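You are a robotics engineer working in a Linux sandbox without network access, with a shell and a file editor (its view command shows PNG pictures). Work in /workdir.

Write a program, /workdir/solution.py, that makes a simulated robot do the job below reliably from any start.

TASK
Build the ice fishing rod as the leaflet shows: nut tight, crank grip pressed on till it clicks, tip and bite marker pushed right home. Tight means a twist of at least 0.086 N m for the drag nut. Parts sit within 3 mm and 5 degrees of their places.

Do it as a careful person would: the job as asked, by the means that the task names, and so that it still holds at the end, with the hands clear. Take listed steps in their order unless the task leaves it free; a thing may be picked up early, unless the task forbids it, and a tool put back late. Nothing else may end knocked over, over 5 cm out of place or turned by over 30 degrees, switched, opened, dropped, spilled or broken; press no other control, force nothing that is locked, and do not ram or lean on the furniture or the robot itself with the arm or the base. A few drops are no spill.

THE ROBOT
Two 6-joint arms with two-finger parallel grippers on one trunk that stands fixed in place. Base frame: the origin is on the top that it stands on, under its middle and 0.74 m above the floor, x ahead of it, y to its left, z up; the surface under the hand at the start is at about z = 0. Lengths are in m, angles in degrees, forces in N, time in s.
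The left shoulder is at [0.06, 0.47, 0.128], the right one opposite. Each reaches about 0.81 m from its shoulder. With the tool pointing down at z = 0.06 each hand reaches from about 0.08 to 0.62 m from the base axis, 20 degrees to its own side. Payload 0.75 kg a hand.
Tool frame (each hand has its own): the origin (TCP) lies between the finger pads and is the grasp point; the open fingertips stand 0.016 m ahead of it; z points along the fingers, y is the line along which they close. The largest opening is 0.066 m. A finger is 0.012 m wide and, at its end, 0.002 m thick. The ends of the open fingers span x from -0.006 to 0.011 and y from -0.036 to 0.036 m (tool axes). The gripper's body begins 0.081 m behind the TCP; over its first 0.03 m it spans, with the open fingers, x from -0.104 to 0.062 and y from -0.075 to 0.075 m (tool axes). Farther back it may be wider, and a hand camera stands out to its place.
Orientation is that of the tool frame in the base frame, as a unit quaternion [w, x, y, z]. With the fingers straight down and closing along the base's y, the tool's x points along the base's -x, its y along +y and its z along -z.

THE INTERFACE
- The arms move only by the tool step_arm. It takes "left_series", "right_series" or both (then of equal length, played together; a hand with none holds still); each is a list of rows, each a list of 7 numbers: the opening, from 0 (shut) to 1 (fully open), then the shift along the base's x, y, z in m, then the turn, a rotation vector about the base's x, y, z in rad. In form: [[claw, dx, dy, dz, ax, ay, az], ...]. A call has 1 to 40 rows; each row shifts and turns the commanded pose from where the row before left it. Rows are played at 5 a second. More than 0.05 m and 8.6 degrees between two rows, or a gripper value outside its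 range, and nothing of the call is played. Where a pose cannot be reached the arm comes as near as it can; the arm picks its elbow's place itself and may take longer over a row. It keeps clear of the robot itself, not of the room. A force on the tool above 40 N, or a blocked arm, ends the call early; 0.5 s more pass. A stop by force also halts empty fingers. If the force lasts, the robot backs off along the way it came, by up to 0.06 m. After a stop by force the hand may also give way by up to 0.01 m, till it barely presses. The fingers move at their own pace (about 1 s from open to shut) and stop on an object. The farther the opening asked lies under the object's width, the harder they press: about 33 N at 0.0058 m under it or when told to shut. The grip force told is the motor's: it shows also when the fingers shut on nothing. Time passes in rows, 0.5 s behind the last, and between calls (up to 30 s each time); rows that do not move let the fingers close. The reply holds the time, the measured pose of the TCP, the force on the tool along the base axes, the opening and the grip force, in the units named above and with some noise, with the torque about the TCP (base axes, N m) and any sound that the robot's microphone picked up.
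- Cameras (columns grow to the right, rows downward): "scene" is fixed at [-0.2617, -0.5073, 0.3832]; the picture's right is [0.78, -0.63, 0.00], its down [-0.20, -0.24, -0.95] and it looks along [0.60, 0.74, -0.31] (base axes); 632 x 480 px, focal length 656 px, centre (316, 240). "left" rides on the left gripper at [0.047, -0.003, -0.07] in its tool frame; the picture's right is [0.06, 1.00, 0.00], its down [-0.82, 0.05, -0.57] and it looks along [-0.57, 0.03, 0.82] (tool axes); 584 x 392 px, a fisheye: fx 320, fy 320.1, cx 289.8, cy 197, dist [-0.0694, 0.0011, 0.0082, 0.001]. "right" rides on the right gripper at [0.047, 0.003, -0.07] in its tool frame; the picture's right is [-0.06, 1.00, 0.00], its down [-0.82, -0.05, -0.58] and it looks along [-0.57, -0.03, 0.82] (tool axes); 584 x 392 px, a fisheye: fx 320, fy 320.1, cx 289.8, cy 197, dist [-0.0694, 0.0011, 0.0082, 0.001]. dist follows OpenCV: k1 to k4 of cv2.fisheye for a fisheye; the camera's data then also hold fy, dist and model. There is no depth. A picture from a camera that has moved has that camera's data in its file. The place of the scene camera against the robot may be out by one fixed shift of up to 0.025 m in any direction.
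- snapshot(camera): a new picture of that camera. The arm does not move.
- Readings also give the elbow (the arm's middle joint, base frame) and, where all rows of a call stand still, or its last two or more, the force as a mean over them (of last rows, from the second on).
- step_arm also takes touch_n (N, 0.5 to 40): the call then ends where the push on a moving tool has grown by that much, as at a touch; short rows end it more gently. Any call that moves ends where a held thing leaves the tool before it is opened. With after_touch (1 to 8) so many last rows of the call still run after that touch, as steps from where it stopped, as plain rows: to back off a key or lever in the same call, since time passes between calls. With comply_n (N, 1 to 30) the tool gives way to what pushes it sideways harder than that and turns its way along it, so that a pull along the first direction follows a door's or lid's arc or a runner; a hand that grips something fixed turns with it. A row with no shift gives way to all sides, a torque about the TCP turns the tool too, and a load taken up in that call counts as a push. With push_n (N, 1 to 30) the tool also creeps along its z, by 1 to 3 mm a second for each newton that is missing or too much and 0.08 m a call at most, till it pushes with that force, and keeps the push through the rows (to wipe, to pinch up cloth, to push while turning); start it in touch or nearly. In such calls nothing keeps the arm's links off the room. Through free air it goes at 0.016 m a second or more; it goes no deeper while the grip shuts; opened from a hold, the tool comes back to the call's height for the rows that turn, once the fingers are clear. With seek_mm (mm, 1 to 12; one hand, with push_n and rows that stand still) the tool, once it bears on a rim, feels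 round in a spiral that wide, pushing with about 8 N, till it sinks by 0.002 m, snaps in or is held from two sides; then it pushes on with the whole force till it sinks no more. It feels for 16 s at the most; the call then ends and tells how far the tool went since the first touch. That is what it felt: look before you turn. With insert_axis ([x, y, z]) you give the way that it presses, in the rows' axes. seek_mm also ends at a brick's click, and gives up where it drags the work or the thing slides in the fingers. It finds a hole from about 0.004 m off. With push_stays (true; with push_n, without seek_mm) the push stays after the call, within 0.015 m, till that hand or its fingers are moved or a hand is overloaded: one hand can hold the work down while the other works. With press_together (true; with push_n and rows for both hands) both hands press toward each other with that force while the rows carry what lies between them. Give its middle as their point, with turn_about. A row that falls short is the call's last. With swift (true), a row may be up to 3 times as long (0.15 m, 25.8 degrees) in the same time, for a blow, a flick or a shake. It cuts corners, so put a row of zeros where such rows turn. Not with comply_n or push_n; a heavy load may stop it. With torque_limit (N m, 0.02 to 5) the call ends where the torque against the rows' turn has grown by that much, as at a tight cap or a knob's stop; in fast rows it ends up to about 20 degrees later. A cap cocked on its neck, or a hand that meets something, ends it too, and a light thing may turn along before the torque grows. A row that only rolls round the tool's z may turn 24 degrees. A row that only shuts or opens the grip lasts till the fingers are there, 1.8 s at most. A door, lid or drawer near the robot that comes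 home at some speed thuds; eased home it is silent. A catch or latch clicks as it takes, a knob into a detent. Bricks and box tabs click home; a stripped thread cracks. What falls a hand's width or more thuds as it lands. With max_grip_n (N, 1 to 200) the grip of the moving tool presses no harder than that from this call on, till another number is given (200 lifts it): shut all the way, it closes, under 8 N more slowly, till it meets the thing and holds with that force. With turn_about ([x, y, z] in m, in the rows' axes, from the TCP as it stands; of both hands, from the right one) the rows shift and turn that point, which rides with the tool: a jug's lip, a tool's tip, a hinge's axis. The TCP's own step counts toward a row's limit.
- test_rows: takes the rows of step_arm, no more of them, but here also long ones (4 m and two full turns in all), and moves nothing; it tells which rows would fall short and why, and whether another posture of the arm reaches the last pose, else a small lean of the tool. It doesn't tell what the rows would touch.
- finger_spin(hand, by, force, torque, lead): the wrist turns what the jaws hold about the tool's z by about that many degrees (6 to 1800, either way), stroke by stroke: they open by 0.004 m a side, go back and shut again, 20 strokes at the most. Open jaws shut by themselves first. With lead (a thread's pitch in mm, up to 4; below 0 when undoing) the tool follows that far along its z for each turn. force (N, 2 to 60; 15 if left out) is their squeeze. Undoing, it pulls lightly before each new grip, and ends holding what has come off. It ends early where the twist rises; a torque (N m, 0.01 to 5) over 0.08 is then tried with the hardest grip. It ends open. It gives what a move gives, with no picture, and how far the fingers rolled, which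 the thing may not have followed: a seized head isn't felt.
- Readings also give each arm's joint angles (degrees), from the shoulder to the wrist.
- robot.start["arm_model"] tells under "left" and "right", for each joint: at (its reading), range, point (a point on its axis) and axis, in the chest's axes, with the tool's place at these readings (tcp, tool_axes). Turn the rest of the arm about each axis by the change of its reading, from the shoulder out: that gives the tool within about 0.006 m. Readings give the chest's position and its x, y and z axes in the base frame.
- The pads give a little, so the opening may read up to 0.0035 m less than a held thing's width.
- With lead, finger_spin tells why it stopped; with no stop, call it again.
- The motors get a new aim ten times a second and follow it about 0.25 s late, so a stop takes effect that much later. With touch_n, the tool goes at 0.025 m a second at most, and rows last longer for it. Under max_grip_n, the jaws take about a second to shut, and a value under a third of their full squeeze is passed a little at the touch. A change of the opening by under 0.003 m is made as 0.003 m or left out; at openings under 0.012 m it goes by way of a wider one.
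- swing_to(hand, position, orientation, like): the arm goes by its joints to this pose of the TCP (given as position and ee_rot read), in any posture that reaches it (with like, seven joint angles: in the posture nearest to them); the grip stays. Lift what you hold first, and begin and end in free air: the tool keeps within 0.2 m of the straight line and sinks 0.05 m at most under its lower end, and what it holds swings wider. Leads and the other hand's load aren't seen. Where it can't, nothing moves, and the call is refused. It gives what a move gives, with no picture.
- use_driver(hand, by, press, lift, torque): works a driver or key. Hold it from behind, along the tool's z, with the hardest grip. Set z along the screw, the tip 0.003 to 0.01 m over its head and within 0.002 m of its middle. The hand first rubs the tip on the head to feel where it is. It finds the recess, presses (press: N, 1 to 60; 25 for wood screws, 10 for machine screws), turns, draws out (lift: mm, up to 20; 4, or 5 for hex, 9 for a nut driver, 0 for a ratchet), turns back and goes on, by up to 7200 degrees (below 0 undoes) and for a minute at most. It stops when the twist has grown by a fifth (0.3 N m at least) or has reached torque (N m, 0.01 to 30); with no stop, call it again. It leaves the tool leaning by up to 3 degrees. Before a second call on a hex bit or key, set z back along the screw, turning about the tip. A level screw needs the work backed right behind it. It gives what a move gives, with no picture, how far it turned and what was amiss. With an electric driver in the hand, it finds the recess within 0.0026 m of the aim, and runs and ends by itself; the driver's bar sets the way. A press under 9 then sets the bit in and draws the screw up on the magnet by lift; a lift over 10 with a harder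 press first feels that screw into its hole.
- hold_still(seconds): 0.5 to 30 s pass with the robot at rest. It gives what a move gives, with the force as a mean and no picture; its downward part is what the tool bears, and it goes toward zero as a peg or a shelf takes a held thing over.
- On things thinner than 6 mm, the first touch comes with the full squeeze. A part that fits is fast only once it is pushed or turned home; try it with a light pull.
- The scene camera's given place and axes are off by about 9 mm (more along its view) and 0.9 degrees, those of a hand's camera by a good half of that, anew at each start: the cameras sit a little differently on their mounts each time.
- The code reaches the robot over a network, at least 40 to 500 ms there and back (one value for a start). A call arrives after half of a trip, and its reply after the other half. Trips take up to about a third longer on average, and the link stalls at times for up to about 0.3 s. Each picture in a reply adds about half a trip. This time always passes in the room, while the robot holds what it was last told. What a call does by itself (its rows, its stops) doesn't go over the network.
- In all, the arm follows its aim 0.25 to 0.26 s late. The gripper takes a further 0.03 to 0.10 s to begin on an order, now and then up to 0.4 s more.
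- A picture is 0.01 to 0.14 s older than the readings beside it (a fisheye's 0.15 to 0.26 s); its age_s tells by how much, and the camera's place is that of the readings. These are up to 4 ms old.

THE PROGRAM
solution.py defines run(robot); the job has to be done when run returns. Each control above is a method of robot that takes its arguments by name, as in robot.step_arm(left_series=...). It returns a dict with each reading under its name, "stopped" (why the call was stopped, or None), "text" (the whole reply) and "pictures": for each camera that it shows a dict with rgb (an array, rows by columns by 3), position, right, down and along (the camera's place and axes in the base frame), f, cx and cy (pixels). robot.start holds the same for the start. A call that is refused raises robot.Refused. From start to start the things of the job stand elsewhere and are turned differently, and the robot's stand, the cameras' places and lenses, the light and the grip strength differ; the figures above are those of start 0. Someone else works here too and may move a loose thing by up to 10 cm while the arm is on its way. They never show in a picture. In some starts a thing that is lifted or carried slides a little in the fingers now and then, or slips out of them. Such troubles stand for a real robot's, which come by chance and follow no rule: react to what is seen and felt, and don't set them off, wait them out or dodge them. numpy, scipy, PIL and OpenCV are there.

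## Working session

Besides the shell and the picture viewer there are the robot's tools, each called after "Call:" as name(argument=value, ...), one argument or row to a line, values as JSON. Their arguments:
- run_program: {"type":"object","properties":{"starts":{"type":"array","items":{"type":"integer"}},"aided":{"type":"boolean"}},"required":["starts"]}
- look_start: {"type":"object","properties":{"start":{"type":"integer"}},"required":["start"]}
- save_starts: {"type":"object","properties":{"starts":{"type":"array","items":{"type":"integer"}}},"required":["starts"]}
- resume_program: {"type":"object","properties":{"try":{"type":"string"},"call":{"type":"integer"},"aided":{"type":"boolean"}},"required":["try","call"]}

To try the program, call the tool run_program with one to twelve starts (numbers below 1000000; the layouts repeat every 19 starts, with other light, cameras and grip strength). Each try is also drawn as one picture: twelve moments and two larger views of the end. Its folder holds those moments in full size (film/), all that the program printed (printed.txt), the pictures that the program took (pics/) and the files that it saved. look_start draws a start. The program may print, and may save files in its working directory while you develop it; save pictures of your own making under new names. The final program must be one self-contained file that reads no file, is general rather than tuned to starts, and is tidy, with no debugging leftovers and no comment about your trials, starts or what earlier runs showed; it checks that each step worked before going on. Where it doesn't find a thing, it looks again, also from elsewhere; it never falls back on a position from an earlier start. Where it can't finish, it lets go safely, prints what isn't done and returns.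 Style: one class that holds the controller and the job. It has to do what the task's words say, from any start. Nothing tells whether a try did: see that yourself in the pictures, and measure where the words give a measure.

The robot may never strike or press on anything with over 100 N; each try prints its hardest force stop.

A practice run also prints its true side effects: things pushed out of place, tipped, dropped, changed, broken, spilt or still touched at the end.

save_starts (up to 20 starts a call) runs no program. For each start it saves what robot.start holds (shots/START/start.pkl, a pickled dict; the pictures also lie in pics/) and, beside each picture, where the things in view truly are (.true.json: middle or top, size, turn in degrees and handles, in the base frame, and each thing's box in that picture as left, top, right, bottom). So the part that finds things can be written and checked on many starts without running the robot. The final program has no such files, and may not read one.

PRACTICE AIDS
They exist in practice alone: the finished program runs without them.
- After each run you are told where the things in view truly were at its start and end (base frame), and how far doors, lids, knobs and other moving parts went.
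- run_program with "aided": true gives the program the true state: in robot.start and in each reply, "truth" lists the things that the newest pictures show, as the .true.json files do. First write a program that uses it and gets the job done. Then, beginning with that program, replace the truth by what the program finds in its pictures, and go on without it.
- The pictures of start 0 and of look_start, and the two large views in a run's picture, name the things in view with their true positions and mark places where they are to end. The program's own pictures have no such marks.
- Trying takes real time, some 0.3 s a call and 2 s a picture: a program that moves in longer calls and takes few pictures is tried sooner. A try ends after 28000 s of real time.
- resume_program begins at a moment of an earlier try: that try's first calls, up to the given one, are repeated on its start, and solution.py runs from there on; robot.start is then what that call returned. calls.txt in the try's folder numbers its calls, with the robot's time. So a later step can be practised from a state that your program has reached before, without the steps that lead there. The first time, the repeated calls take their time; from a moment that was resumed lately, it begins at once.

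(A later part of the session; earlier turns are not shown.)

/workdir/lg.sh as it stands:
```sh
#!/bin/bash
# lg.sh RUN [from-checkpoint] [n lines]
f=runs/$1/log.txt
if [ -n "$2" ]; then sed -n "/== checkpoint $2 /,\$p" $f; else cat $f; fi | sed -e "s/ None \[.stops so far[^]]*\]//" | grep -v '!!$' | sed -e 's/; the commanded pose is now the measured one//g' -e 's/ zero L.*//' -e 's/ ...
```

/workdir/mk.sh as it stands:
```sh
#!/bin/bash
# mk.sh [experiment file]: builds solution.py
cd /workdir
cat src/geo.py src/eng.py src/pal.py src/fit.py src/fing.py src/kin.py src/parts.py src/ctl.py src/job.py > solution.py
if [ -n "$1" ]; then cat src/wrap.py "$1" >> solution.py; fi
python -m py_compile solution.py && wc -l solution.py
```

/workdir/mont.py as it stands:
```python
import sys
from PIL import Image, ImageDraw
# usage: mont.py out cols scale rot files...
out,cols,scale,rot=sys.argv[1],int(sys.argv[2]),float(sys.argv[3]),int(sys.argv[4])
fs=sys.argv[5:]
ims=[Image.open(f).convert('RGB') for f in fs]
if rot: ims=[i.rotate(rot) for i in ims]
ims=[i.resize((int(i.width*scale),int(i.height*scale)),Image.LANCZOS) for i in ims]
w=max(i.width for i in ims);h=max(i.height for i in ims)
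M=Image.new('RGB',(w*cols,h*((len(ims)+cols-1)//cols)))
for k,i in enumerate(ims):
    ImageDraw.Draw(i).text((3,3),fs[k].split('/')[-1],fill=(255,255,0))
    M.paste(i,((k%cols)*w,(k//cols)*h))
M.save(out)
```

View /tmp/a.png

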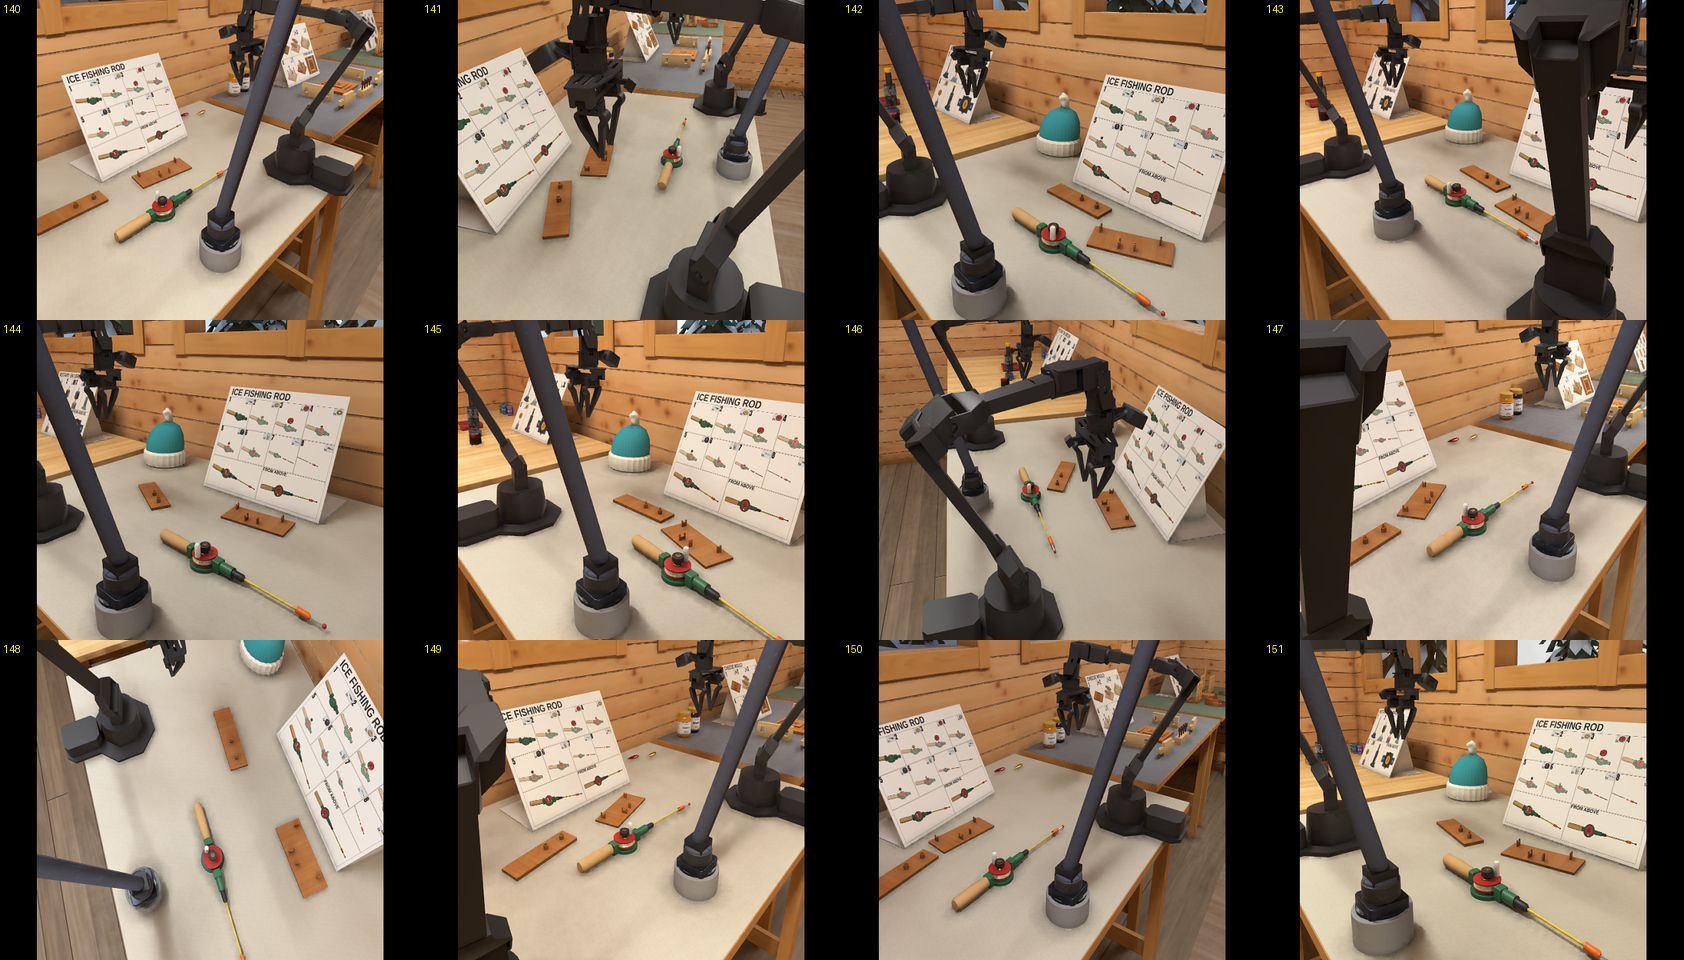

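Call:
run_program(
  starts=[152,153,154,155,156,157,158,159,160,161,162,163],
  aided=false,
)

```text
start 152: the program ran to its end; ended at 827 s after 652 calls; force stops 0; side effects: none; picture: runs/063_start152/film.png
truly, at the start (base frame, m): rod handle middle [0.166, 0.079, 0.02], turned -108.0 degrees; cork washer middle [0.364, 0.205, 0.02], turned -79.0 degrees; red line spool middle [0.203, -0.164, 0.012], turned 157.0 degrees; brass washer middle [0.375, 0.151, 0.019], turned -79.0 degrees; yellow rod tip middle [0.371, -0.058, 0.02], turned -123.0 degrees; bite marker middle [0.339, -0.025, 0.02], turned -123.0 degrees; drag nut middle [0.229, 0.296, 0.007], turned -95.0 degrees; crank grip middle [0.335, 0.43, 0.006], turned 140.0 degrees; tip rest middle [0.36, -0.033, 0.011], turned -123.0 degrees; parts board middle [0.362, 0.22, 0.012], turned -79.0 degrees; leaflet middle [0.567, 0.046, 0.133], turned -88.0 degrees
truly, at the end (base frame, m): rod handle middle [0.219, 0.032, 0.02], turned -92.0 degrees; red line spool middle [0.217, -0.001, 0.023], turned 95.0 degrees; brass washer middle [0.217, -0.001, 0.026], turned 159.0 degrees; yellow rod tip middle [0.213, -0.154, 0.013], turned -92.0 degrees; bite marker middle [0.209, -0.265, 0.011], turned -91.0 degrees; drag nut middle [0.218, -0.001, 0.034], turned -150.0 degrees; crank grip middle [0.215, 0.021, 0.038], turned 49.0 degrees; parts board middle [0.362, 0.22, 0.012], turned -79.0 degrees; ice fishing lure middle [0.58, -0.45, 0.006], turned -88.0 degrees; ice fishing lure middle [0.62, -0.37, 0.006], turned -101.0 degrees
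The rod is built.

start 153: the program ran to its end; ended at 925 s after 623 calls; force stops 0; side effects: none; picture: runs/063_start153/film.png
truly, at the start (base frame, m): rod handle middle [0.242, 0.128, 0.02], turned -72.0 degrees; cork washer middle [0.39, 0.199, 0.02], turned -85.0 degrees; red line spool middle [0.203, -0.101, 0.012], turned -161.0 degrees; brass washer middle [0.395, 0.144, 0.019], turned -85.0 degrees; yellow rod tip middle [0.364, -0.133, 0.02], turned -90.0 degrees; bite marker middle [0.32, -0.122, 0.02], turned -90.0 degrees; drag nut middle [0.285, 0.288, 0.007], turned 32.0 degrees; crank grip middle [0.165, 0.341, 0.006], turned 77.0 degrees; leaflet middle [0.549, 0.165, 0.133], turned -88.0 degrees; parts board middle [0.389, 0.214, 0.012], turned -85.0 degrees; tip rest middle [0.342, -0.118, 0.011], turned -90.0 degrees; woolly hat middle [0.571, 0.548, 0.093], turned -75.0 degrees
truly, at the end (base frame, m): rod handle middle [0.228, 0.063, 0.02], turned -89.0 degrees; red line spool middle [0.229, 0.03, 0.023], turned 115.0 degrees; brass washer middle [0.228, 0.031, 0.026], turned 172.0 degrees; yellow rod tip middle [0.232, -0.123, 0.013], turned -89.0 degrees; bite marker middle [0.235, -0.234, 0.011], turned -89.0 degrees; drag nut middle [0.229, 0.03, 0.034], turned -92.0 degrees; crank grip middle [0.219, 0.051, 0.038], turned 115.0 degrees; parts board middle [0.389, 0.214, 0.012], turned -85.0 degrees; woolly hat middle [0.571, 0.548, 0.093], turned -75.0 degrees; tip rest middle [0.342, -0.118, 0.011], turned -90.0 degrees; leaflet middle [0.549, 0.165, 0.133], turned -88.0 degrees; ice fishing lure middle [0.58, -0.5, 0.006], turned -88.0 degrees; ice fishing lure middle [0.62, -0.42, 0.006],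 turned -101.0 degrees
The rod is built.

start 154: the program ran to its end; ended at 829 s after 598 calls; force stops 0; side effects: none; picture: runs/063_start154/film.png
truly, at the start (base frame, m): rod handle middle [0.177, 0.248, 0.02], turned -58.0 degrees; cork washer middle [0.359, 0.381, 0.02], turned -91.0 degrees; red line spool middle [0.127, 0.008, 0.012], turned 159.0 degrees; brass washer middle [0.358, 0.326, 0.019], turned -91.0 degrees; yellow rod tip middle [0.338, -0.002, 0.02], turned -70.0 degrees; bite marker middle [0.293, -0.007, 0.02], turned -70.0 degrees; drag nut middle [0.388, 0.452, 0.015], turned 111.0 degrees; crank grip middle [0.311, 0.487, 0.006], turned 168.0 degrees; parts board middle [0.359, 0.396, 0.012], turned -91.0 degrees; ice fishing lure middle [0.58, -0.4, 0.006], turned -88.0 degrees; ice fishing lure middle [0.62, -0.32, 0.006], turned -101.0 degrees; leaflet middle [0.558, 0.168, 0.133], turned -99.0 degrees; cloudberry jar middle [0.63, -0.72, 0.053], turned -127.0 degrees; woolly hat middle [0.57, 0.648, 0.093], turned -75.0 degrees
truly, at the end (base frame, m): rod handle middle [0.202, 0.003, 0.02], turned -82.0 degrees; red line spool middle [0.206, -0.03, 0.023], turned -126.0 degrees; brass washer middle [0.205, -0.028, 0.026], turned 4.0 degrees; yellow rod tip middle [0.229, -0.181, 0.013], turned -82.0 degrees; bite marker middle [0.245, -0.291, 0.011], turned -82.0 degrees; drag nut middle [0.206, -0.03, 0.034], turned 19.0 degrees; crank grip middle [0.193, -0.048, 0.038], turned 7.0 degrees; parts board middle [0.358, 0.395, 0.012], turned -91.0 degrees; ice fishing lure middle [0.58, -0.4, 0.006], turned -88.0 degrees; leaflet middle [0.558, 0.168, 0.133], turned -99.0 degrees; ice fishing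 lure middle [0.62, -0.32, 0.006], turned -101.0 degrees
The rod is built.

start 155: the program ran to its end; ended at 1126 s after 724 calls; force stops 0; side effects: none; picture: runs/063_start155/film.png
truly, at the start (base frame, m): rod handle middle [0.177, 0.062, 0.02], turned -116.0 degrees; cork washer middle [0.32, 0.135, 0.02], turned -90.0 degrees; red line spool middle [0.125, -0.239, 0.012], turned -177.0 degrees; brass washer middle [0.32, 0.08, 0.019], turned -90.0 degrees; yellow rod tip middle [0.281, -0.23, 0.02], turned -126.0 degrees; bite marker middle [0.252, -0.195, 0.02], turned -126.0 degrees; drag nut middle [0.394, 0.202, 0.007], turned -44.0 degrees; crank grip middle [0.282, 0.222, 0.01], turned -165.0 degrees; tip rest middle [0.272, -0.204, 0.011], turned -126.0 degrees; leaflet middle [0.518, -0.079, 0.133], turned -87.0 degrees; parts board middle [0.32, 0.15, 0.012], turned -90.0 degrees; woolly hat middle [0.521, 0.448, 0.093], turned -75.0 degrees
truly, at the end (base frame, m): rod handle middle [0.195, 0.026, 0.02], turned -100.0 degrees; red line spool middle [0.19, -0.007, 0.023], turned 12.0 degrees; brass washer middle [0.19, -0.007, 0.026], turned 96.0 degrees; yellow rod tip middle [0.281, -0.23, 0.02], turned -126.0 degrees; bite marker middle [0.252, -0.195, 0.02], turned -126.0 degrees; drag nut middle [0.19, -0.007, 0.034], turned 39.0 degrees; crank grip middle [0.282, 0.222, 0.01], turned -164.0 degrees; woolly hat middle [0.521, 0.448, 0.093], turned -75.0 degrees; tip rest middle [0.272, -0.204, 0.011], turned -126.0 degrees; parts board middle [0.32, 0.15, 0.012], turned -90.0 degrees; ice fishing lure middle [0.53, -0.6, 0.006], turned -88.0 degrees; ice fishing lure middle [0.57, -0.52, 0.006],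 turned -101.0 degrees
Mishap: the crank grip did not stay where it was seen
Mishap: the crank grip did not stay where it was seen
Mishap: the crank grip did not stay where it was seen
Mishap: the crank grip did not stay where it was seen
Mishap: the crank grip did not stay where it was seen
Mishap: the crank grip did not stay where it was seen
Mishap: the crank grip did not stay where it was seen
Mishap: the crank grip did not stay where it was seen
Not done: crank grip, tip, bite marker

start 156: the program ran to its end; ended at 885 s after 617 calls; force stops 0; side effects: none; picture: runs/063_start156/film.png
truly, at the start (base frame, m): rod handle middle [0.259, 0.259, 0.02], turned -114.0 degrees; cork washer middle [0.417, 0.225, 0.02], turned -91.0 degrees; red line spool middle [0.21, -0.09, 0.012], turned -46.0 degrees; brass washer middle [0.416, 0.17, 0.019], turned -91.0 degrees; yellow rod tip middle [0.399, -0.035, 0.02], turned -107.0 degrees; bite marker middle [0.36, -0.012, 0.02], turned -107.0 degrees; drag nut middle [0.519, 0.247, 0.007], turned 121.0 degrees; crank grip middle [0.397, 0.408, 0.006], turned -156.0 degrees; tip rest middle [0.383, -0.014, 0.011], turned -107.0 degrees; leaflet middle [0.602, -0.039, 0.133], turned -99.0 degrees; parts board middle [0.418, 0.24, 0.012], turned -91.0 degrees; woolly hat middle [0.621, 0.548, 0.093], turned -75.0 degrees
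truly, at the end (base frame, m): rod handle middle [0.165, 0.077, 0.02], turned -91.0 degrees; red line spool middle [0.164, 0.044, 0.023], turned 152.0 degrees; brass washer middle [0.165, 0.045, 0.026], turned 6.0 degrees; yellow rod tip middle [0.162, -0.109, 0.013], turned -91.0 degrees; bite marker middle [0.161, -0.22, 0.011], turned -91.0 degrees; drag nut middle [0.164, 0.044, 0.034], turned 45.0 degrees; crank grip middle [0.144, 0.055, 0.038], turned 118.0 degrees; parts board middle [0.418, 0.24, 0.012], turned -91.0 degrees
The rod is built.

start 157: the program ran to its end; ended at 1009 s after 743 calls; force stops 0; side effects: none; picture: runs/063_start157/film.png
truly, at the start (base frame, m): rod handle middle [0.173, 0.19, 0.02], turned -79.0 degrees; cork washer middle [0.356, 0.292, 0.02], turned -96.0 degrees; red line spool middle [0.184, -0.053, 0.012], turned 90.0 degrees; brass washer middle [0.35, 0.238, 0.019], turned -96.0 degrees; yellow rod tip middle [0.368, -0.066, 0.02], turned -100.0 degrees; bite marker middle [0.327, -0.047, 0.02], turned -100.0 degrees; drag nut middle [0.36, 0.337, 0.015], turned -96.0 degrees; crank grip middle [0.511, 0.334, 0.006], turned -168.0 degrees; ice fishing lure middle [0.58, -0.5, 0.006], turned -88.0 degrees; ice fishing lure middle [0.62, -0.42, 0.006], turned -101.0 degrees; parts board middle [0.357, 0.307, 0.012], turned -96.0 degrees; woolly hat middle [0.57, 0.548, 0.093], turned -75.0 degrees; cloudberry jar middle [0.63, -0.82, 0.053], turned -127.0 degrees
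truly, at the end (base frame, m): rod handle middle [0.233, 0.053, 0.02], turned -92.0 degrees; red line spool middle [0.231, 0.02, 0.023], turned 164.0 degrees; brass washer middle [0.231, 0.02, 0.026], turned 135.0 degrees; yellow rod tip middle [0.227, -0.133, 0.013], turned -92.0 degrees; bite marker middle [0.224, -0.245, 0.011], turned -91.0 degrees; drag nut middle [0.232, 0.02, 0.034], turned -103.0 degrees; crank grip middle [0.21, 0.026, 0.038], turned 172.0 degrees; parts board middle [0.357, 0.307, 0.012], turned -96.0 degrees; ice fishing lure middle [0.58, -0.5, 0.006], turned -88.0 degrees; ice fishing lure middle [0.62, -0.42, 0.006], turned -101.0 degrees
The rod is built.

start 158: the program ran to its end; ended at 805 s after 695 calls; force stops 0; side effects: none; picture: runs/063_start158/film.png
truly, at the start (base frame, m): rod handle middle [0.215, 0.297, 0.02], turned -87.0 degrees; cork washer middle [0.435, 0.204, 0.02], turned -92.0 degrees; red line spool middle [0.216, 0.033, 0.012], turned -156.0 degrees; brass washer middle [0.433, 0.149, 0.019], turned -92.0 degrees; yellow rod tip middle [0.447, -0.056, 0.02], turned -94.0 degrees; bite marker middle [0.404, -0.042, 0.02], turned -94.0 degrees; drag nut middle [0.309, 0.257, 0.007], turned 119.0 degrees; crank grip middle [0.373, 0.342, 0.006], turned 108.0 degrees; tip rest middle [0.426, -0.04, 0.011], turned -94.0 degrees; parts board middle [0.435, 0.219, 0.012], turned -92.0 degrees; leaflet middle [0.598, 0.159, 0.133], turned -86.0 degrees
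truly, at the end (base frame, m): rod handle middle [0.301, 0.042, 0.02], turned -88.0 degrees; red line spool middle [0.302, 0.009, 0.023], turned -7.0 degrees; brass washer middle [0.302, 0.008, 0.026], turned 97.0 degrees; yellow rod tip middle [0.309, -0.144, 0.013], turned -87.0 degrees; bite marker middle [0.314, -0.255, 0.011], turned -87.0 degrees; drag nut middle [0.302, 0.009, 0.034], turned 6.0 degrees; crank grip middle [0.324, 0.006, 0.038], turned -64.0 degrees; parts board middle [0.435, 0.219, 0.012], turned -92.0 degrees
The rod is built.

start 159: the program ran to its end; ended at 885 s after 667 calls; force stops 0; side effects: none; picture: runs/063_start159/film.png
truly, at the start (base frame, m): rod handle middle [0.189, 0.001, 0.02], turned 46.0 degrees; cork washer middle [0.41, 0.152, 0.02], turned -93.0 degrees; red line spool middle [0.065, -0.174, 0.012], turned -95.0 degrees; brass washer middle [0.408, 0.097, 0.019], turned -93.0 degrees; yellow rod tip middle [0.392, -0.156, 0.02], turned -99.0 degrees; bite marker middle [0.35, -0.138, 0.02], turned -99.0 degrees; drag nut middle [0.336, 0.095, 0.007], turned -139.0 degrees; crank grip middle [0.511, 0.162, 0.006], turned -152.0 degrees; parts board middle [0.411, 0.167, 0.012], turned -93.0 degrees; tip rest middle [0.372, -0.137, 0.011], turned -99.0 degrees; leaflet middle [0.583, -0.168, 0.133], turned -85.0 degrees
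truly, at the end (base frame, m): rod handle middle [0.214, 0.035, 0.02], turned -92.0 degrees; red line spool middle [0.213, 0.002, 0.023], turned -16.0 degrees; brass washer middle [0.212, 0.003, 0.026], turned 119.0 degrees; yellow rod tip middle [0.207, -0.151, 0.013], turned -92.0 degrees; bite marker middle [0.202, -0.262, 0.011], turned -93.0 degrees; drag nut middle [0.213, 0.002, 0.034], turned -108.0 degrees; crank grip middle [0.235, -0.004, 0.038], turned 28.0 degrees; parts board middle [0.411, 0.167, 0.012], turned -93.0 degrees; tip rest middle [0.372, -0.137, 0.011], turned -99.0 degrees; leaflet middle [0.583, -0.168, 0.133], turned -85.0 degrees
The rod is built.

start 160: the program ran to its end; ended at 901 s after 608 calls; force stops 0; side effects: none; picture: runs/063_start160/film.png
truly, at the start (base frame, m): rod handle middle [0.203, 0.219, 0.02], turned 6.0 degrees; cork washer middle [0.441, 0.273, 0.02], turned -67.0 degrees; red line spool middle [0.257, -0.094, 0.012], turned 74.0 degrees; brass washer middle [0.463, 0.222, 0.019], turned -67.0 degrees; yellow rod tip middle [0.442, 0.037, 0.02], turned -78.0 degrees; bite marker middle [0.396, 0.039, 0.02], turned -78.0 degrees; drag nut middle [0.262, 0.337, 0.007], turned 32.0 degrees; crank grip middle [0.339, 0.462, 0.006], turned 160.0 degrees; ice fishing lure middle [0.63, -0.4, 0.006], turned -88.0 degrees; ice fishing lure middle [0.67, -0.32, 0.006], turned -101.0 degrees; parts board middle [0.435, 0.286, 0.012], turned -67.0 degrees; cloudberry jar middle [0.68, -0.72, 0.053], turned -127.0 degrees; woolly hat middle [0.62, 0.648, 0.093], turned -75.0 degrees
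truly, at the end (base frame, m): rod handle middle [0.2, 0.048, 0.02], turned -91.0 degrees; red line spool middle [0.2, 0.015, 0.023], turned 168.0 degrees; brass washer middle [0.199, 0.015, 0.026], turned -26.0 degrees; yellow rod tip middle [0.196, -0.138, 0.013], turned -91.0 degrees; bite marker middle [0.194, -0.249, 0.011], turned -91.0 degrees; drag nut middle [0.2, 0.015, 0.034], turned -177.0 degrees; crank grip middle [0.178, 0.02, 0.038], turned 3.0 degrees; parts board middle [0.434, 0.287, 0.012], turned -67.0 degrees; ice fishing lure middle [0.63, -0.4, 0.006], turned -88.0 degrees
The rod is built.

start 161: the program ran to its end; ended at 775 s after 619 calls; force stops 0; side effects: none; picture: runs/063_start161/film.png
truly, at the start (base frame, m): rod handle middle [0.187, 0.159, 0.02], turned 126.0 degrees; cork washer middle [0.401, 0.116, 0.02], turned -89.0 degrees; red line spool middle [0.15, -0.032, 0.012], turned 69.0 degrees; brass washer middle [0.402, 0.061, 0.019], turned -89.0 degrees; yellow rod tip middle [0.372, -0.097, 0.02], turned -64.0 degrees; bite marker middle [0.327, -0.107, 0.02], turned -64.0 degrees; drag nut middle [0.4, 0.161, 0.015], turned -89.0 degrees; crank grip middle [0.346, 0.33, 0.006], turned -179.0 degrees; tip rest middle [0.345, -0.094, 0.011], turned -64.0 degrees; parts board middle [0.401, 0.131, 0.012], turned -89.0 degrees; leaflet middle [0.57, 0.015, 0.133], turned -88.0 degrees; woolly hat middle [0.62, 0.448, 0.093], turned -75.0 degrees
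truly, at the end (base frame, m): rod handle middle [0.233, 0.046, 0.02], turned -90.0 degrees; red line spool middle [0.233, 0.013, 0.023], turned 163.0 degrees; brass washer middle [0.232, 0.014, 0.026], turned 27.0 degrees; yellow rod tip middle [0.233, -0.14, 0.013], turned -90.0 degrees; bite marker middle [0.234, -0.251, 0.011], turned -90.0 degrees; drag nut middle [0.233, 0.013, 0.034], turned -159.0 degrees; crank grip middle [0.212, 0.02, 0.038], turned 119.0 degrees; parts board middle [0.401, 0.131, 0.012], turned -89.0 degrees; tip rest middle [0.345, -0.094, 0.011], turned -64.0 degrees
The rod is built.

start 162: the program ran to its end; ended at 933 s after 672 calls; force stops 0; side effects: none; picture: runs/063_start162/film.png
truly, at the start (base frame, m): rod handle middle [0.126, -0.01, 0.02], turned -107.0 degrees; cork washer middle [0.36, 0.035, 0.02], turned -96.0 degrees; red line spool middle [0.107, -0.289, 0.012], turned 18.0 degrees; brass washer middle [0.354, -0.02, 0.019], turned -96.0 degrees; yellow rod tip middle [0.317, -0.21, 0.02], turned -93.0 degrees; bite marker middle [0.273, -0.196, 0.02], turned -93.0 degrees; drag nut middle [0.322, 0.252, 0.007], turned -96.0 degrees; crank grip middle [0.391, 0.271, 0.006], turned -98.0 degrees; parts board middle [0.361, 0.049, 0.012], turned -96.0 degrees; tip rest middle [0.295, -0.194, 0.011], turned -93.0 degrees; leaflet middle [0.555, -0.19, 0.133], turned -86.0 degrees; woolly hat middle [0.571, 0.398, 0.093], turned -75.0 degrees
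truly, at the end (base frame, m): rod handle middle [0.209, 0.036, 0.02], turned -90.0 degrees; red line spool middle [0.208, 0.002, 0.023], turned 163.0 degrees; brass washer middle [0.209, 0.002, 0.026], turned -143.0 degrees; yellow rod tip middle [0.209, -0.151, 0.013], turned -90.0 degrees; bite marker middle [0.209, -0.262, 0.011], turned -90.0 degrees; drag nut middle [0.209, 0.003, 0.034], turned -150.0 degrees; crank grip middle [0.187, 0.009, 0.038], turned 11.0 degrees; tip rest middle [0.296, -0.194, 0.011], turned -93.0 degrees; woolly hat middle [0.571, 0.398, 0.093], turned -75.0 degrees; leaflet middle [0.555, -0.19, 0.133], turned -86.0 degrees
The rod is built.

start 163: the program ran to its end; ended at 951 s after 634 calls; force stops 0; side effects: none; picture: runs/063_start163/film.png
truly, at the start (base frame, m): rod handle middle [0.26, 0.105, 0.02], turned -148.0 degrees; cork washer middle [0.372, 0.366, 0.02], turned -116.0 degrees; red line spool middle [0.31, -0.203, 0.012], turned -43.0 degrees; brass washer middle [0.348, 0.317, 0.019], turned -116.0 degrees; yellow rod tip middle [0.479, 0.014, 0.02], turned -83.0 degrees; bite marker middle [0.433, 0.02, 0.02], turned -83.0 degrees; drag nut middle [0.377, 0.225, 0.007], turned -179.0 degrees; crank grip middle [0.551, 0.406, 0.006], turned 12.0 degrees; tip rest middle [0.455, 0.026, 0.011], turned -83.0 degrees; parts board middle [0.379, 0.38, 0.012], turned -116.0 degrees; leaflet middle [0.636, 0.098, 0.133], turned -90.0 degrees
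truly, at the end (base frame, m): rod handle middle [0.218, 0.033, 0.02], turned -90.0 degrees; red line spool middle [0.217, 0.001, 0.023], turned 22.0 degrees; brass washer middle [0.217, 0.0, 0.026], turned -85.0 degrees; yellow rod tip middle [0.218, -0.153, 0.013], turned -90.0 degrees; bite marker middle [0.218, -0.264, 0.011], turned -90.0 degrees; drag nut middle [0.218, 0.0, 0.034], turned -167.0 degrees; crank grip middle [0.238, 0.009, 0.038], turned 11.0 degrees; parts board middle [0.379, 0.38, 0.012], turned -116.0 degrees
The rod is built.
```

```bash
cd /workdir && ls runs/063_start155/pics | grep png | tail -75 | tr '\n' ' '; cat exp/all.py; cat src/wrap.py; cat res.sh; cat rp.py
```

```text
401_right.png 416_right.png 432_right.png 493_right.png 511_right.png 516_right.png 521_left.png 524_left.png 528_left.png 531_left.png 534_left.png 537_left.png 541_left.png 544_left.png 547_left.png 550_left.png 557_right.png 561_right.png 566_left.png 569_left.png 572_left.png 575_left.png 578_left.png 582_left.png 589_right.png 593_right.png 597_left.png 600_left.png 604_left.png 607_left.png 610_left.png 613_left.png 616_left.png 623_right.png 628_right.png 632_left.png 635_left.png 638_left.png 641_left.png 644_left.png 647_left.png 651_left.png 658_right.png 662_right.png 666_left.png 669_left.png 672_left.png 676_left.png 679_left.png 682_left.png 685_left.png 692_right.png 696_right.png 700_left.png 704_left.png 707_left.png 710_left.png 713_left.png 716_left.png 723_right.png 727_right.png 732_left.png 735_left.png 738_left.png 741_left.png 744_left.png 747_left.png 754_right.png 759_right.png 763_left.png 766_left.png 769_left.png 772_left.png 775_left.png 778_left.png def run(robot): guarded(Dev(Spy(robot)),lambda s:s.build())


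# ======== dev wrapper
import pickle, os, sys, time, traceback
_log=open('log.txt','w'); _print=print
def print(*a,**k):
    k.pop('file',None); _print(*a,file=_log,**k); _log.flush()
    if a and str(a[0]).startswith(('Mishap','Not done','The ')) and 'test drop' not in str(a[-1]): _print(*[str(x)[:90] for x in a])
np.set_printoptions(suppress=True, linewidth=220, precision=1)
TRUTH={'handle':'rod handle','cork':'cork washer','spool':'red line spool','brass':'brass washer','nut':'drag nut','crank':'crank grip','tip':'yellow rod tip','marker':'bite marker'}
def truth_frame(name,t):
    c=np.array(t['centre']); R=rot_z(t['yaw']*DEG); z0=t['foot_top_z'][0]
    if name=='handle': return pose(R,(c+R@[0.033,0,0])*[1,1,0])
    if name=='tip': return pose(R@rot_y(np.pi/2),c-R@[0.1,0,0])
    if name=='marker': return pose(R@rot_y(np.pi/2),c-R@[0.029,0,0])
    if name=='crank': R=R@rot_y(-t['tilt']*DEG); return pose(R,c-R@[0,0,0.0125])
    return pose(R,[c[0],c[1],z0])
class Spy:
    def __init__(s, robot): s.r=robot; s.start=robot.start; s.Refused=robot.Refused; s.n=0; s.truth={}; s.pic=None; s.npic=0
    def __getattr__(s, name):
        f=getattr(s.r,name)
        def g(**k):
            s.n+=1; r=f(**k)
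            t=r.get('truth') or []
            if isinstance(t,dict): t=t.get('things',[])
            if name=='snapshot': s.pic=list(r['pictures'].values())[0]; s.npic+=1; s.truth={}
            for x in t: s.truth[x['name']]=x
            extra=[l for l in r['text'].split('\n') if l.strip() and not l.startswith(('t:','left_','right_','chest','left joints','right joints'))]
            if name!='snapshot' and (extra or r['stopped']): print(f'  [{s.n}] {name} !!',r['stopped'],extra)
            return r
        return g
_fit=fit; LAST=[]
def fit(*a,**k):
    r=_fit(*a,**k); LAST.append(r); return r
class Dev(RodBuilder):
    def key(s,part): return [k for k,p in s.parts.items() if p is part][0]
    def note(s,kind,part,ok):
        k=s.key(part); r=max(LAST,key=lambda r:getattr(r,'merit',r.score)) if LAST else None
        t=s.robot.truth.get(TRUTH[k]); e=''
        if t is not None and s.known(part):
            d=difference(s.where(part),truth_frame(k,t),part.middle); e=f'err {d[:3]/MM}'+(f' yaw {d[5]/DEG:.1f}' if k in('handle','tip','marker') else '')
        if r is not None and hasattr(r,'marks'): s.marks.append((k,r.marks.pixels,r.support))
        if ok or kind!='search' and r is not None and getattr(r,'seen',0)>0.1:
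            h=f' in hand {carry(part.frame,part.grip_spot)/MM} axis {part.frame[:3,2]/DEG}' if any(part.carrier is a for a in s.arms) else f' on handle {part.frame[:3,3]/MM} axis {part.frame[:3,2]/DEG}' if part.carrier is not None else ''
            if t is not None and part.carrier is s.handle: h+=f' TRUE z {t["foot_top_z"]} tilt {t["tilt"]}'
            print(f'  [{s.robot.n}] p{s.robot.npic} {kind} {k} {"ok" if ok else "FAIL"} {getattr(r,"merit",r.score):.2f}/{getattr(r,"seen",0):.2f} s{getattr(r,"surprise",0):.0f} {e}{h}')
    def flush(s):
        if getattr(s,'shot',None): s.shot['marks']=s.marks; pickle.dump(s.shot,open('p%03d.pkl'%s.shot['n'],'wb'))
        s.shot=None; s.marks=[]
    def look(s,arm):
        s.flush(); v=super().look(arm)
        s.shot=dict(n=s.robot.npic,call=s.robot.n,pic=s.robot.pic,arm=arm.name,tool=arm.frame,mount=arm.mount,width=arm.width,truth=dict(s.robot.truth),told=arm.told,
                    frames={k:s.where(p) for k,p in s.parts.items() if s.known(p)},holds=arm.holds and s.key(arm.holds)); return v
    def track(s,part,*a,**k): LAST.clear(); ok=super().track(part,*a,**k); s.note('track',part,ok); return ok
    def search(s,part,*a,**k): LAST.clear(); ok=super().search(part,*a,**k); s.note('search',part,ok); return ok
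    def jaws(s,arm,*a,**k): super().jaws(arm,*a,**k); print(f'  [{s.robot.n}] jaws {arm.name} {arm.grip/MM:.0f} -> {arm.width/MM:.1f} force {s.reply[arm.name+"_gripper_force"]}')
    def grip(s,arm,part,*a,**k):
        print('    before grip',s.key(part),carry(inverse(arm.frame)@s.where(part),part.grip_spot)/MM); return super().grip(arm,part,*a,**k)
    def command(s,aims,**o):
        before={a.name:a.told for a in s.arms}; r=super().command(aims,**o)
        for a in s.arms:
            if a.name in aims:
                with open('moves.pkl','ab') as f: pickle.dump(dict(n=s.robot.n,arm=a.name,before=before[a.name],told=a.told,lead=a.lead,play=np.c_[0*a.drag,a.drag],ok=r,rows=len(aims[a.name]),grip=a.grip,w=np.r_[s.reply[a.name+'_force'],s.reply[a.name+'_torque']],holds=a.holds is not None),f)
        return r
    def take_step(s,step,part):
        super().take_step(step,part); s.tell(s.key(part)); s.checkpoint(s.key(part))
    def back_off(s):
        s.checkpoint(f'r{s.robot.n}')
        if not isinstance(s.mishap,RuntimeError): _print('ODD',[(x.name,x.lineno) for x in traceback.extract_tb(s.mishap.__traceback__)][-2:])
        super().back_off()
    def advance(s,arm,goal,way,*a):
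        left=super().advance(arm,goal,way,*a); p=arm.holds
        if p: print('   feed', p.title, 'left', round(left / MM, 1), 'at', (inverse(s.where(p.base)@p.mouth) @ s.where(p))[:3, 3] / MM, s.reply[arm.name + '_force'])
        return left
    def pushing(s,arm,told,force):
        print('   push',arm.name,force,'before:',s.reply[arm.name+'_force'],arm.frame[:3,3]/MM,s.clicked); return super().pushing(arm,told,force)
    def tell(s,*names):
        for k in names:
            t=s.robot.truth.get(TRUTH[k]); print('    TRUE',k,t and (t['centre'],t['foot_top_z'],'yaw',t['yaw'],'tilt',t['tilt']))
    def checkpoint(s,tag):
        s.flush(); d={k:v for k,v in vars(s).items() if k not in('robot','view','reply','mishap')}
        pickle.dump(d,open(f'state_{tag}.pkl','wb')); print(f'== checkpoint {tag} call {s.robot.n} t {s.reply["t"]} zero L {s.errors[:6]/DEG} R {s.errors[12:18]/DEG}')
    @classmethod
    def resume(cls,robot,folder,tag):
        s=cls.__new__(cls); vars(s).update(pickle.load(open(f'/workdir/runs/{folder}/state_{tag}.pkl','rb'))); s.robot=Spy(robot); s.view=None; s.clicked=False; s.vain_searches=0; s.mishap=None
        fresh=make_parts()
        for k,p in s.parts.items():
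            for a,v in vars(fresh[k]).items():
                if a=='base': p.base=s.parts[JOINTS[k][0]]
                elif a not in('frame','carrier','home','touched','fallen') or not hasattr(p,a): setattr(p,a,v)
        s.read(s.robot.hold_still(seconds=0.5)); return s
def guarded(s,f):
    try: f(s)
    except Exception as e: print(traceback.format_exc()); _print('EXC',repr(e)[:200])
    s.flush(); print('calls',s.robot.n,'pictures',s.robot.npic,'t',s.reply['t'],'cpu',round(time.process_time()))
#!/bin/bash
# res.sh RUN step step.. : resume build
r=$1; shift; (cat exp/res.py; echo "RUNS='$r'; STEPS='$*'.split()") > /tmp/res_exp.py; ./mk.sh /tmp/res_exp.py
# replay helper: state(run,tag,picture) -> builder with view
import pickle,sys,numpy as np
src=''.join(open(f'/workdir/src/{n}.py').read() for n in 'geo eng pal fit fing kin parts ctl job'.split())
exec(src)
np.set_printoptions(suppress=True,linewidth=200,precision=2)
def state(run,tag,n):
    s=RodBuilder.__new__(RodBuilder); vars(s).update(pickle.load(open(f'/workdir/runs/{run}/state_{tag}.pkl','rb')))
    p=pickle.load(open(f'/workdir/runs/{run}/p{n:03d}.pkl','rb')); arm=getattr(s,p['arm']); arm.told=p['told']; arm.width=p['width']; s.view=None; s.locate_arms()
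    s.view=v=make_view(p['pic'],arm.frame@arm.mount); v.arm=arm; mask_fingers(v,arm.width,arm.frame); s.shot=p
    return s
```

```bash
cd /workdir && P=runs/063_start155/pics; python mont.py /tmp/a.png 2 1 0 $P/521_left.png $P/524_left.png $P/528_left.png $P/531_left.png; ./mk.sh exp/all.py
```

```text
2101 solution.py
```

View /tmp/a.png

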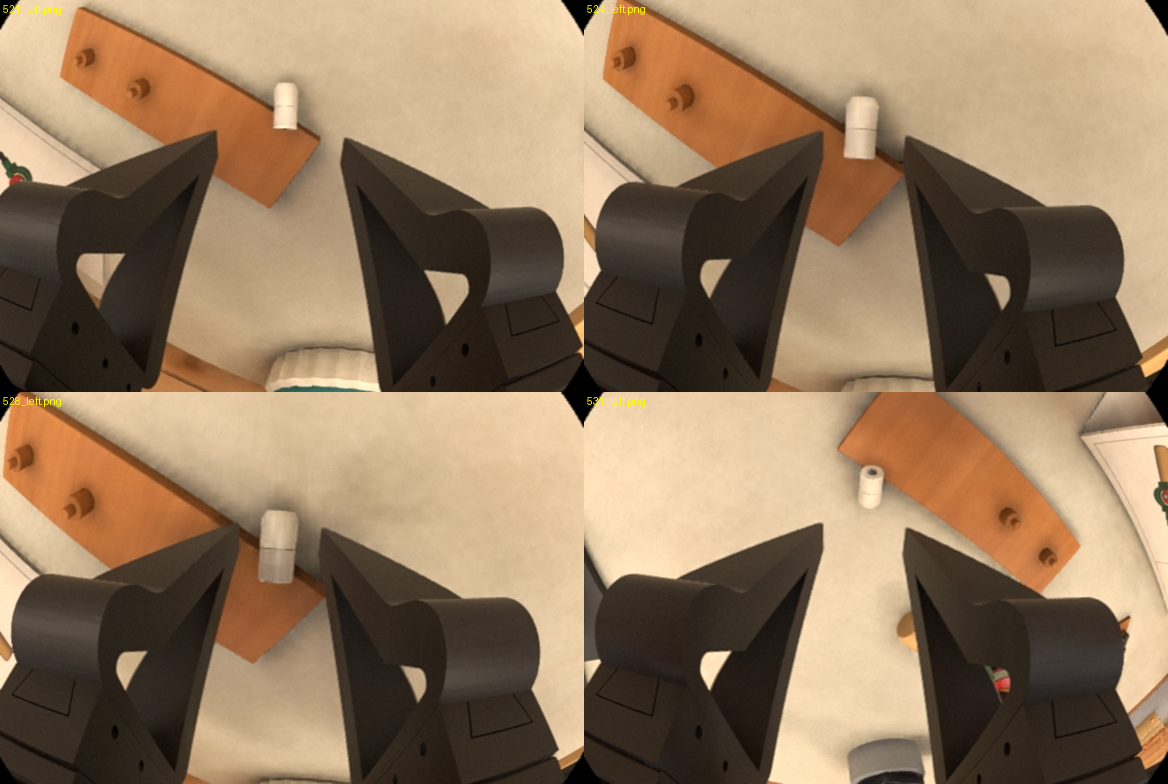

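Call:
run_program(
  starts=[155,3,22],
  aided=true,
)

```text
start 155: the program ran to its end; ended at 810 s after 627 calls; force stops 0; side effects: none; picture: runs/064_start155/film.png
truly, at the start (base frame, m): rod handle middle [0.177, 0.062, 0.02], turned -116.0 degrees; cork washer middle [0.32, 0.135, 0.02], turned -90.0 degrees; red line spool middle [0.125, -0.239, 0.012], turned -177.0 degrees; brass washer middle [0.32, 0.08, 0.019], turned -90.0 degrees; yellow rod tip middle [0.281, -0.23, 0.02], turned -126.0 degrees; bite marker middle [0.252, -0.195, 0.02], turned -126.0 degrees; drag nut middle [0.394, 0.202, 0.007], turned -44.0 degrees; crank grip middle [0.282, 0.222, 0.01], turned -165.0 degrees; tip rest middle [0.272, -0.204, 0.011], turned -126.0 degrees; leaflet middle [0.518, -0.079, 0.133], turned -87.0 degrees; parts board middle [0.32, 0.15, 0.012], turned -90.0 degrees; woolly hat middle [0.521, 0.448, 0.093], turned -75.0 degrees
truly, at the end (base frame, m): rod handle middle [0.196, 0.029, 0.02], turned -102.0 degrees; red line spool middle [0.188, -0.003, 0.023], turned -97.0 degrees; brass washer middle [0.189, -0.004, 0.026], turned -27.0 degrees; yellow rod tip middle [0.156, -0.153, 0.013], turned -102.0 degrees; bite marker middle [0.132, -0.261, 0.011], turned -102.0 degrees; drag nut middle [0.188, -0.003, 0.034], turned 49.0 degrees; crank grip middle [0.185, -0.026, 0.038], turned -112.0 degrees; woolly hat middle [0.521, 0.448, 0.093], turned -75.0 degrees; tip rest middle [0.272, -0.205, 0.011], turned -126.0 degrees; parts board middle [0.32, 0.151, 0.012], turned -90.0 degrees; ice fishing lure middle [0.53, -0.6, 0.006], turned -88.0 degrees; ice fishing lure middle [0.57, -0.52, 0.006], turned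 -101.0 degrees
The rod is built.

start 3: the program ran to its end; ended at 1126 s after 761 calls; force stops 0; side effects: none; picture: runs/064_start3/film.png
truly, at the start (base frame, m): rod handle middle [0.177, 0.062, 0.02], turned -116.0 degrees; cork washer middle [0.32, 0.135, 0.02], turned -90.0 degrees; red line spool middle [0.125, -0.239, 0.012], turned -177.0 degrees; brass washer middle [0.32, 0.08, 0.019], turned -90.0 degrees; yellow rod tip middle [0.281, -0.23, 0.02], turned -126.0 degrees; bite marker middle [0.252, -0.195, 0.02], turned -126.0 degrees; drag nut middle [0.394, 0.202, 0.007], turned -44.0 degrees; crank grip middle [0.282, 0.222, 0.01], turned -165.0 degrees; parts board middle [0.32, 0.15, 0.012], turned -90.0 degrees; tip rest middle [0.272, -0.204, 0.011], turned -126.0 degrees; leaflet middle [0.518, -0.079, 0.133], turned -87.0 degrees; woolly hat middle [0.521, 0.448, 0.093], turned -75.0 degrees
truly, at the end (base frame, m): rod handle middle [0.189, 0.031, 0.02], turned -101.0 degrees; red line spool middle [0.183, -0.001, 0.023], turned -15.0 degrees; brass washer middle [0.182, -0.001, 0.026], turned -65.0 degrees; yellow rod tip middle [0.153, -0.152, 0.013], turned -101.0 degrees; bite marker middle [0.132, -0.261, 0.011], turned -101.0 degrees; drag nut middle [0.182, -0.002, 0.034], turned -153.0 degrees; crank grip middle [0.204, -0.007, 0.038], turned -111.0 degrees; woolly hat middle [0.521, 0.448, 0.093], turned -75.0 degrees; tip rest middle [0.272, -0.205, 0.011], turned -126.0 degrees; parts board middle [0.321, 0.15, 0.012], turned -90.0 degrees; ice fishing lure middle [0.53, -0.6, 0.006], turned -88.0 degrees; ice fishing lure middle [0.57, -0.52, 0.006], turned -101.0 degrees
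Mishap: stopped in row 17 (left hand): the held thing left the tool; the commanded pose is now the
The rod is built.

start 22: the program ran to its end; ended at 862 s after 711 calls; force stops 0; side effects: none; picture: runs/064_start22/film.png
truly, at the start (base frame, m): rod handle middle [0.177, 0.062, 0.02], turned -116.0 degrees; cork washer middle [0.32, 0.135, 0.02], turned -90.0 degrees; red line spool middle [0.125, -0.239, 0.012], turned -177.0 degrees; brass washer middle [0.32, 0.08, 0.019], turned -90.0 degrees; yellow rod tip middle [0.281, -0.23, 0.02], turned -126.0 degrees; bite marker middle [0.252, -0.195, 0.02], turned -126.0 degrees; drag nut middle [0.394, 0.202, 0.007], turned -44.0 degrees; crank grip middle [0.282, 0.222, 0.01], turned -165.0 degrees; parts board middle [0.32, 0.15, 0.012], turned -90.0 degrees; tip rest middle [0.272, -0.204, 0.011], turned -126.0 degrees; leaflet middle [0.518, -0.079, 0.133], turned -87.0 degrees; woolly hat middle [0.521, 0.448, 0.093], turned -75.0 degrees
truly, at the end (base frame, m): rod handle middle [0.196, 0.049, 0.02], turned -102.0 degrees; red line spool middle [0.189, 0.018, 0.023], turned -5.0 degrees; brass washer middle [0.189, 0.018, 0.026], turned 89.0 degrees; yellow rod tip middle [0.157, -0.133, 0.013], turned -102.0 degrees; bite marker middle [0.134, -0.241, 0.011], turned -102.0 degrees; drag nut middle [0.189, 0.017, 0.034], turned 51.0 degrees; crank grip middle [0.212, 0.016, 0.038], turned -74.0 degrees; woolly hat middle [0.521, 0.448, 0.093], turned -75.0 degrees; tip rest middle [0.272, -0.205, 0.011], turned -126.0 degrees; parts board middle [0.32, 0.15, 0.012], turned -90.0 degrees; ice fishing lure middle [0.53, -0.6, 0.006], turned -88.0 degrees; ice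 fishing lure middle [0.57, -0.52, 0.006], turned -101.0 degrees
Mishap: no grasp for the crank grip is within reach
The rod is built.
```

```bash
cd /workdir && P=runs/063_start155/pics; cat $P/528_left.json; echo; ls $P | grep -v png | tail -3; python mont.py /tmp/a.png 4 0.66 0 $P/531_left.png $P/534_left.png $P/537_left.png $P/541_left.png $P/544_left.png $P/547_left.png $P/550_left.png $P/566_left.png $P/569_left.png $P/572_left.png $P/575_left.png $P/578_left.png; for s in 155 3 22; do echo "--- $s"; ./lg.sh 064_start$s nut 400 150 | grep -E "crank|Mishap|checkpoint" | head -14; done; grep -n -B8 -A3 "left the tool" runs/064_start3/log.txt | cut -c1-170 | head -30
```

```text
{"position": [0.227, 0.1992, 0.1023], "right": [-0.6157, 0.7566, -0.22], "down": [0.5494, 0.6125, 0.5684], "along": [0.5648, 0.229, -0.7928], "f": 320.0, "cx": 289.8, "cy": 197.0, "fy": 320.1, "dist": [-0.0694, 0.0011, 0.0082, 0.001], "model": "fisheye", "age_s": 0.24}
772_left.json
775_left.json
778_left.json
--- 155
== checkpoint nut call 389 t 540.4
 [398] p51 track crank ok 0.73/1.00 s0 err [0.4 4.4 1.8]
 [401] p52 track crank ok 0.65/1.00 s2 err [0.2 4.3 1.7]
 [404] p53 track crank ok 0.63/1.00 s0 err [-0.1 4.1 1.8]
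 before grip crank [ 2.9 0.6 11.8]
 [410] p54 track crank ok 0.52/0.62 s2 err [ 3.2 6.7 -0.1] in hand [ 5.9 -0.4 12.1] axis [ 55.2 -1. -15.2]
 [417] p55 track crank ok 0.83/1.00 s0 err [8. 0.6 2.6]
 [421] p56 track crank ok 0.85/1.00 s2 err [6.4 0.4 1. ]
 [425] p57 track crank ok 0.73/1.00 s0 err [6. 0.4 0.7]
 [432] p58 track crank ok 0.72/1.00 s0 err [6.6 1.1 0. ]
 before grip crank [ 4.8 -0.6 13.3]
 [439] p59 track crank ok 0.75/0.70 s1 err [ 7.3 1.5 -0.2] in hand [ 3.8 -0.1 13.4] axis [ 38.3 -0.2 -42.6]
 [443] p60 track crank ok 0.74/0.76 s1 err [ 3.2 2.6 -0.3] in hand [ 4. -0. 13.1] axis [ 38.2 -0.3 -42.7]
 [448] p61 track crank ok 0.73/0.75 s0 err [4.5 2.6 0.4] in hand [ 4.2 -0. 12.9] axis [ 38.1 -0.3 -42.8]
--- 3
== checkpoint nut call 516 t 802.3
 [525] p79 track crank ok 0.79/1.00 s7 err [ 0.8 4.2 -1.3]
 [528] p80 track crank ok 0.77/1.00 s0 err [ 0.6 4.2 -1.1]
 [531] p81 track crank ok 0.63/1.00 s0 err [ 0.2 4.2 -0.4]
 [536] p82 track crank ok 0.61/1.00 s0 err [ 0. 4.2 -0. ]
 before grip crank [ 2.9 1.2 11.6]
 [545] p83 track crank ok 0.56/0.63 s16 err [ 2.8 4.7 -1.8] in hand [ 5.1 -0.3 12.9] axis [56.6 -1.7 -8.5]
 [552] p84 track crank ok 0.81/1.00 s0 err [ 7.2 -0.6 0.6]
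 [556] p85 track crank ok 0.84/1.00 s0 err [ 6.7 -0.6 0. ]
 [560] p86 track crank ok 0.76/1.00 s0 err [ 6.5 -0.7 0.3]
 [564] p87 track crank ok 0.71/1.00 s1 err [ 6.7 -0.4 0. ]
 before grip crank [ 3.8 -0.3 13.2]
 [571] p88 track crank ok 0.78/0.71 s1 err [ 6.2 1. -0.8] in hand [ 3.4 -0. 14.3] axis [ 37.5 0.5 -43.3]
 [575] p89 track crank ok 0.81/0.72 s8 err [ 3.1 1.7 -1.7] in hand [ 4.1 -0. 13.8] axis [ 37.5 0.5 -43.3]
--- 22
== checkpoint nut call 423 t 546.0
 [432] p55 track crank ok 0.86/1.00 s16 err [-1.3 4. 1.3]
 [435] p56 track crank ok 0.83/1.00 s2 err [-1. 3.9 0.8]
 [438] p57 track crank ok 0.77/1.00 s0 err [-0.8 3.8 -0. ]
 [442] p58 track crank ok 0.77/1.00 s0 err [-0.8 3.8 0.1]
 before grip crank [ 2.5 0.3 13.3]
 [450] p59 track crank ok 0.74/0.64 s0 err [-0.4 3.7 0.5] in hand [ 2.5 -0.1 13.7] axis [-57.3 -0.5 -1.1]
 [457] p60 track crank ok 0.85/1.00 s0 err [ 3.4 -0. 1.1]
Mishap: no grasp for the crank grip is within reach
== checkpoint r457 call 457 t 589.9
 [480] p65 track crank ok 0.87/1.00 s1 err [3.8 0.5 0. ]
 [483] p66 track crank ok 0.88/1.00 s0 err [3.8 0.5 0. ]
 [486] p67 track crank ok 0.82/1.00 s1 err [3.8 0.4 0. ]
 before grip crank [ 2.9 -0.2 12.7]
97-    TRUE brass ([0.19, -0.001, 0.026], [0.025, 0.027], 'yaw', -63.0, 'tilt', 0)
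98-== checkpoint brass call 215 t 270.4 zero L [ 1.1  0.4 -0.3  0.6  1.8  4.5] R [-0.  -0.1  0.3  1.9 -2.7 -0.9]
99-  [218] p36 track nut ok 0.80/1.00 s1 err [ 2.3  6.5 -0.1]
100-  [221] p37 track nut ok 0.84/1.00 s0 err [ 2.1  6.4 -0.1]
101-  [224] p38 track nut ok 0.79/1.00 s1 err [ 2.1  6.3 -0.2]
102-    before grip nut [-0.8 -0.9 17.5]
103-  [234] jaws left 0 -> 23.2 force 29.9
104-  [237] p39 track nut ok 0.81/0.77 s0 err [ 2.2  7.  -0.1] in hand [-1.  -0.  17.6] axis [  1.2   0.4 -57.3]
105:  [238] step_arm !! stopped in row 17 (left hand): the held thing left the tool; the commanded pose is now the measured one ['stopped in row 17 (left hand): the held 
106:Mishap: stopped in row 17 (left hand): the held thing left the tool; the commanded pose is now the measured one
107-== checkpoint r238 call 238 t 301.0 zero L [ 1.1  0.4 -0.3  0.6  1.8  4.5] R [ 0.  -0.2  0.3  1.9 -2.6 -0.9]
108-  [241] jaws left 8 -> 8.0 force 0.1
109-  [246] p40 track handle ok 0.76/0.75 s0 err [4.7 1.7 0.3] yaw 1.4
```

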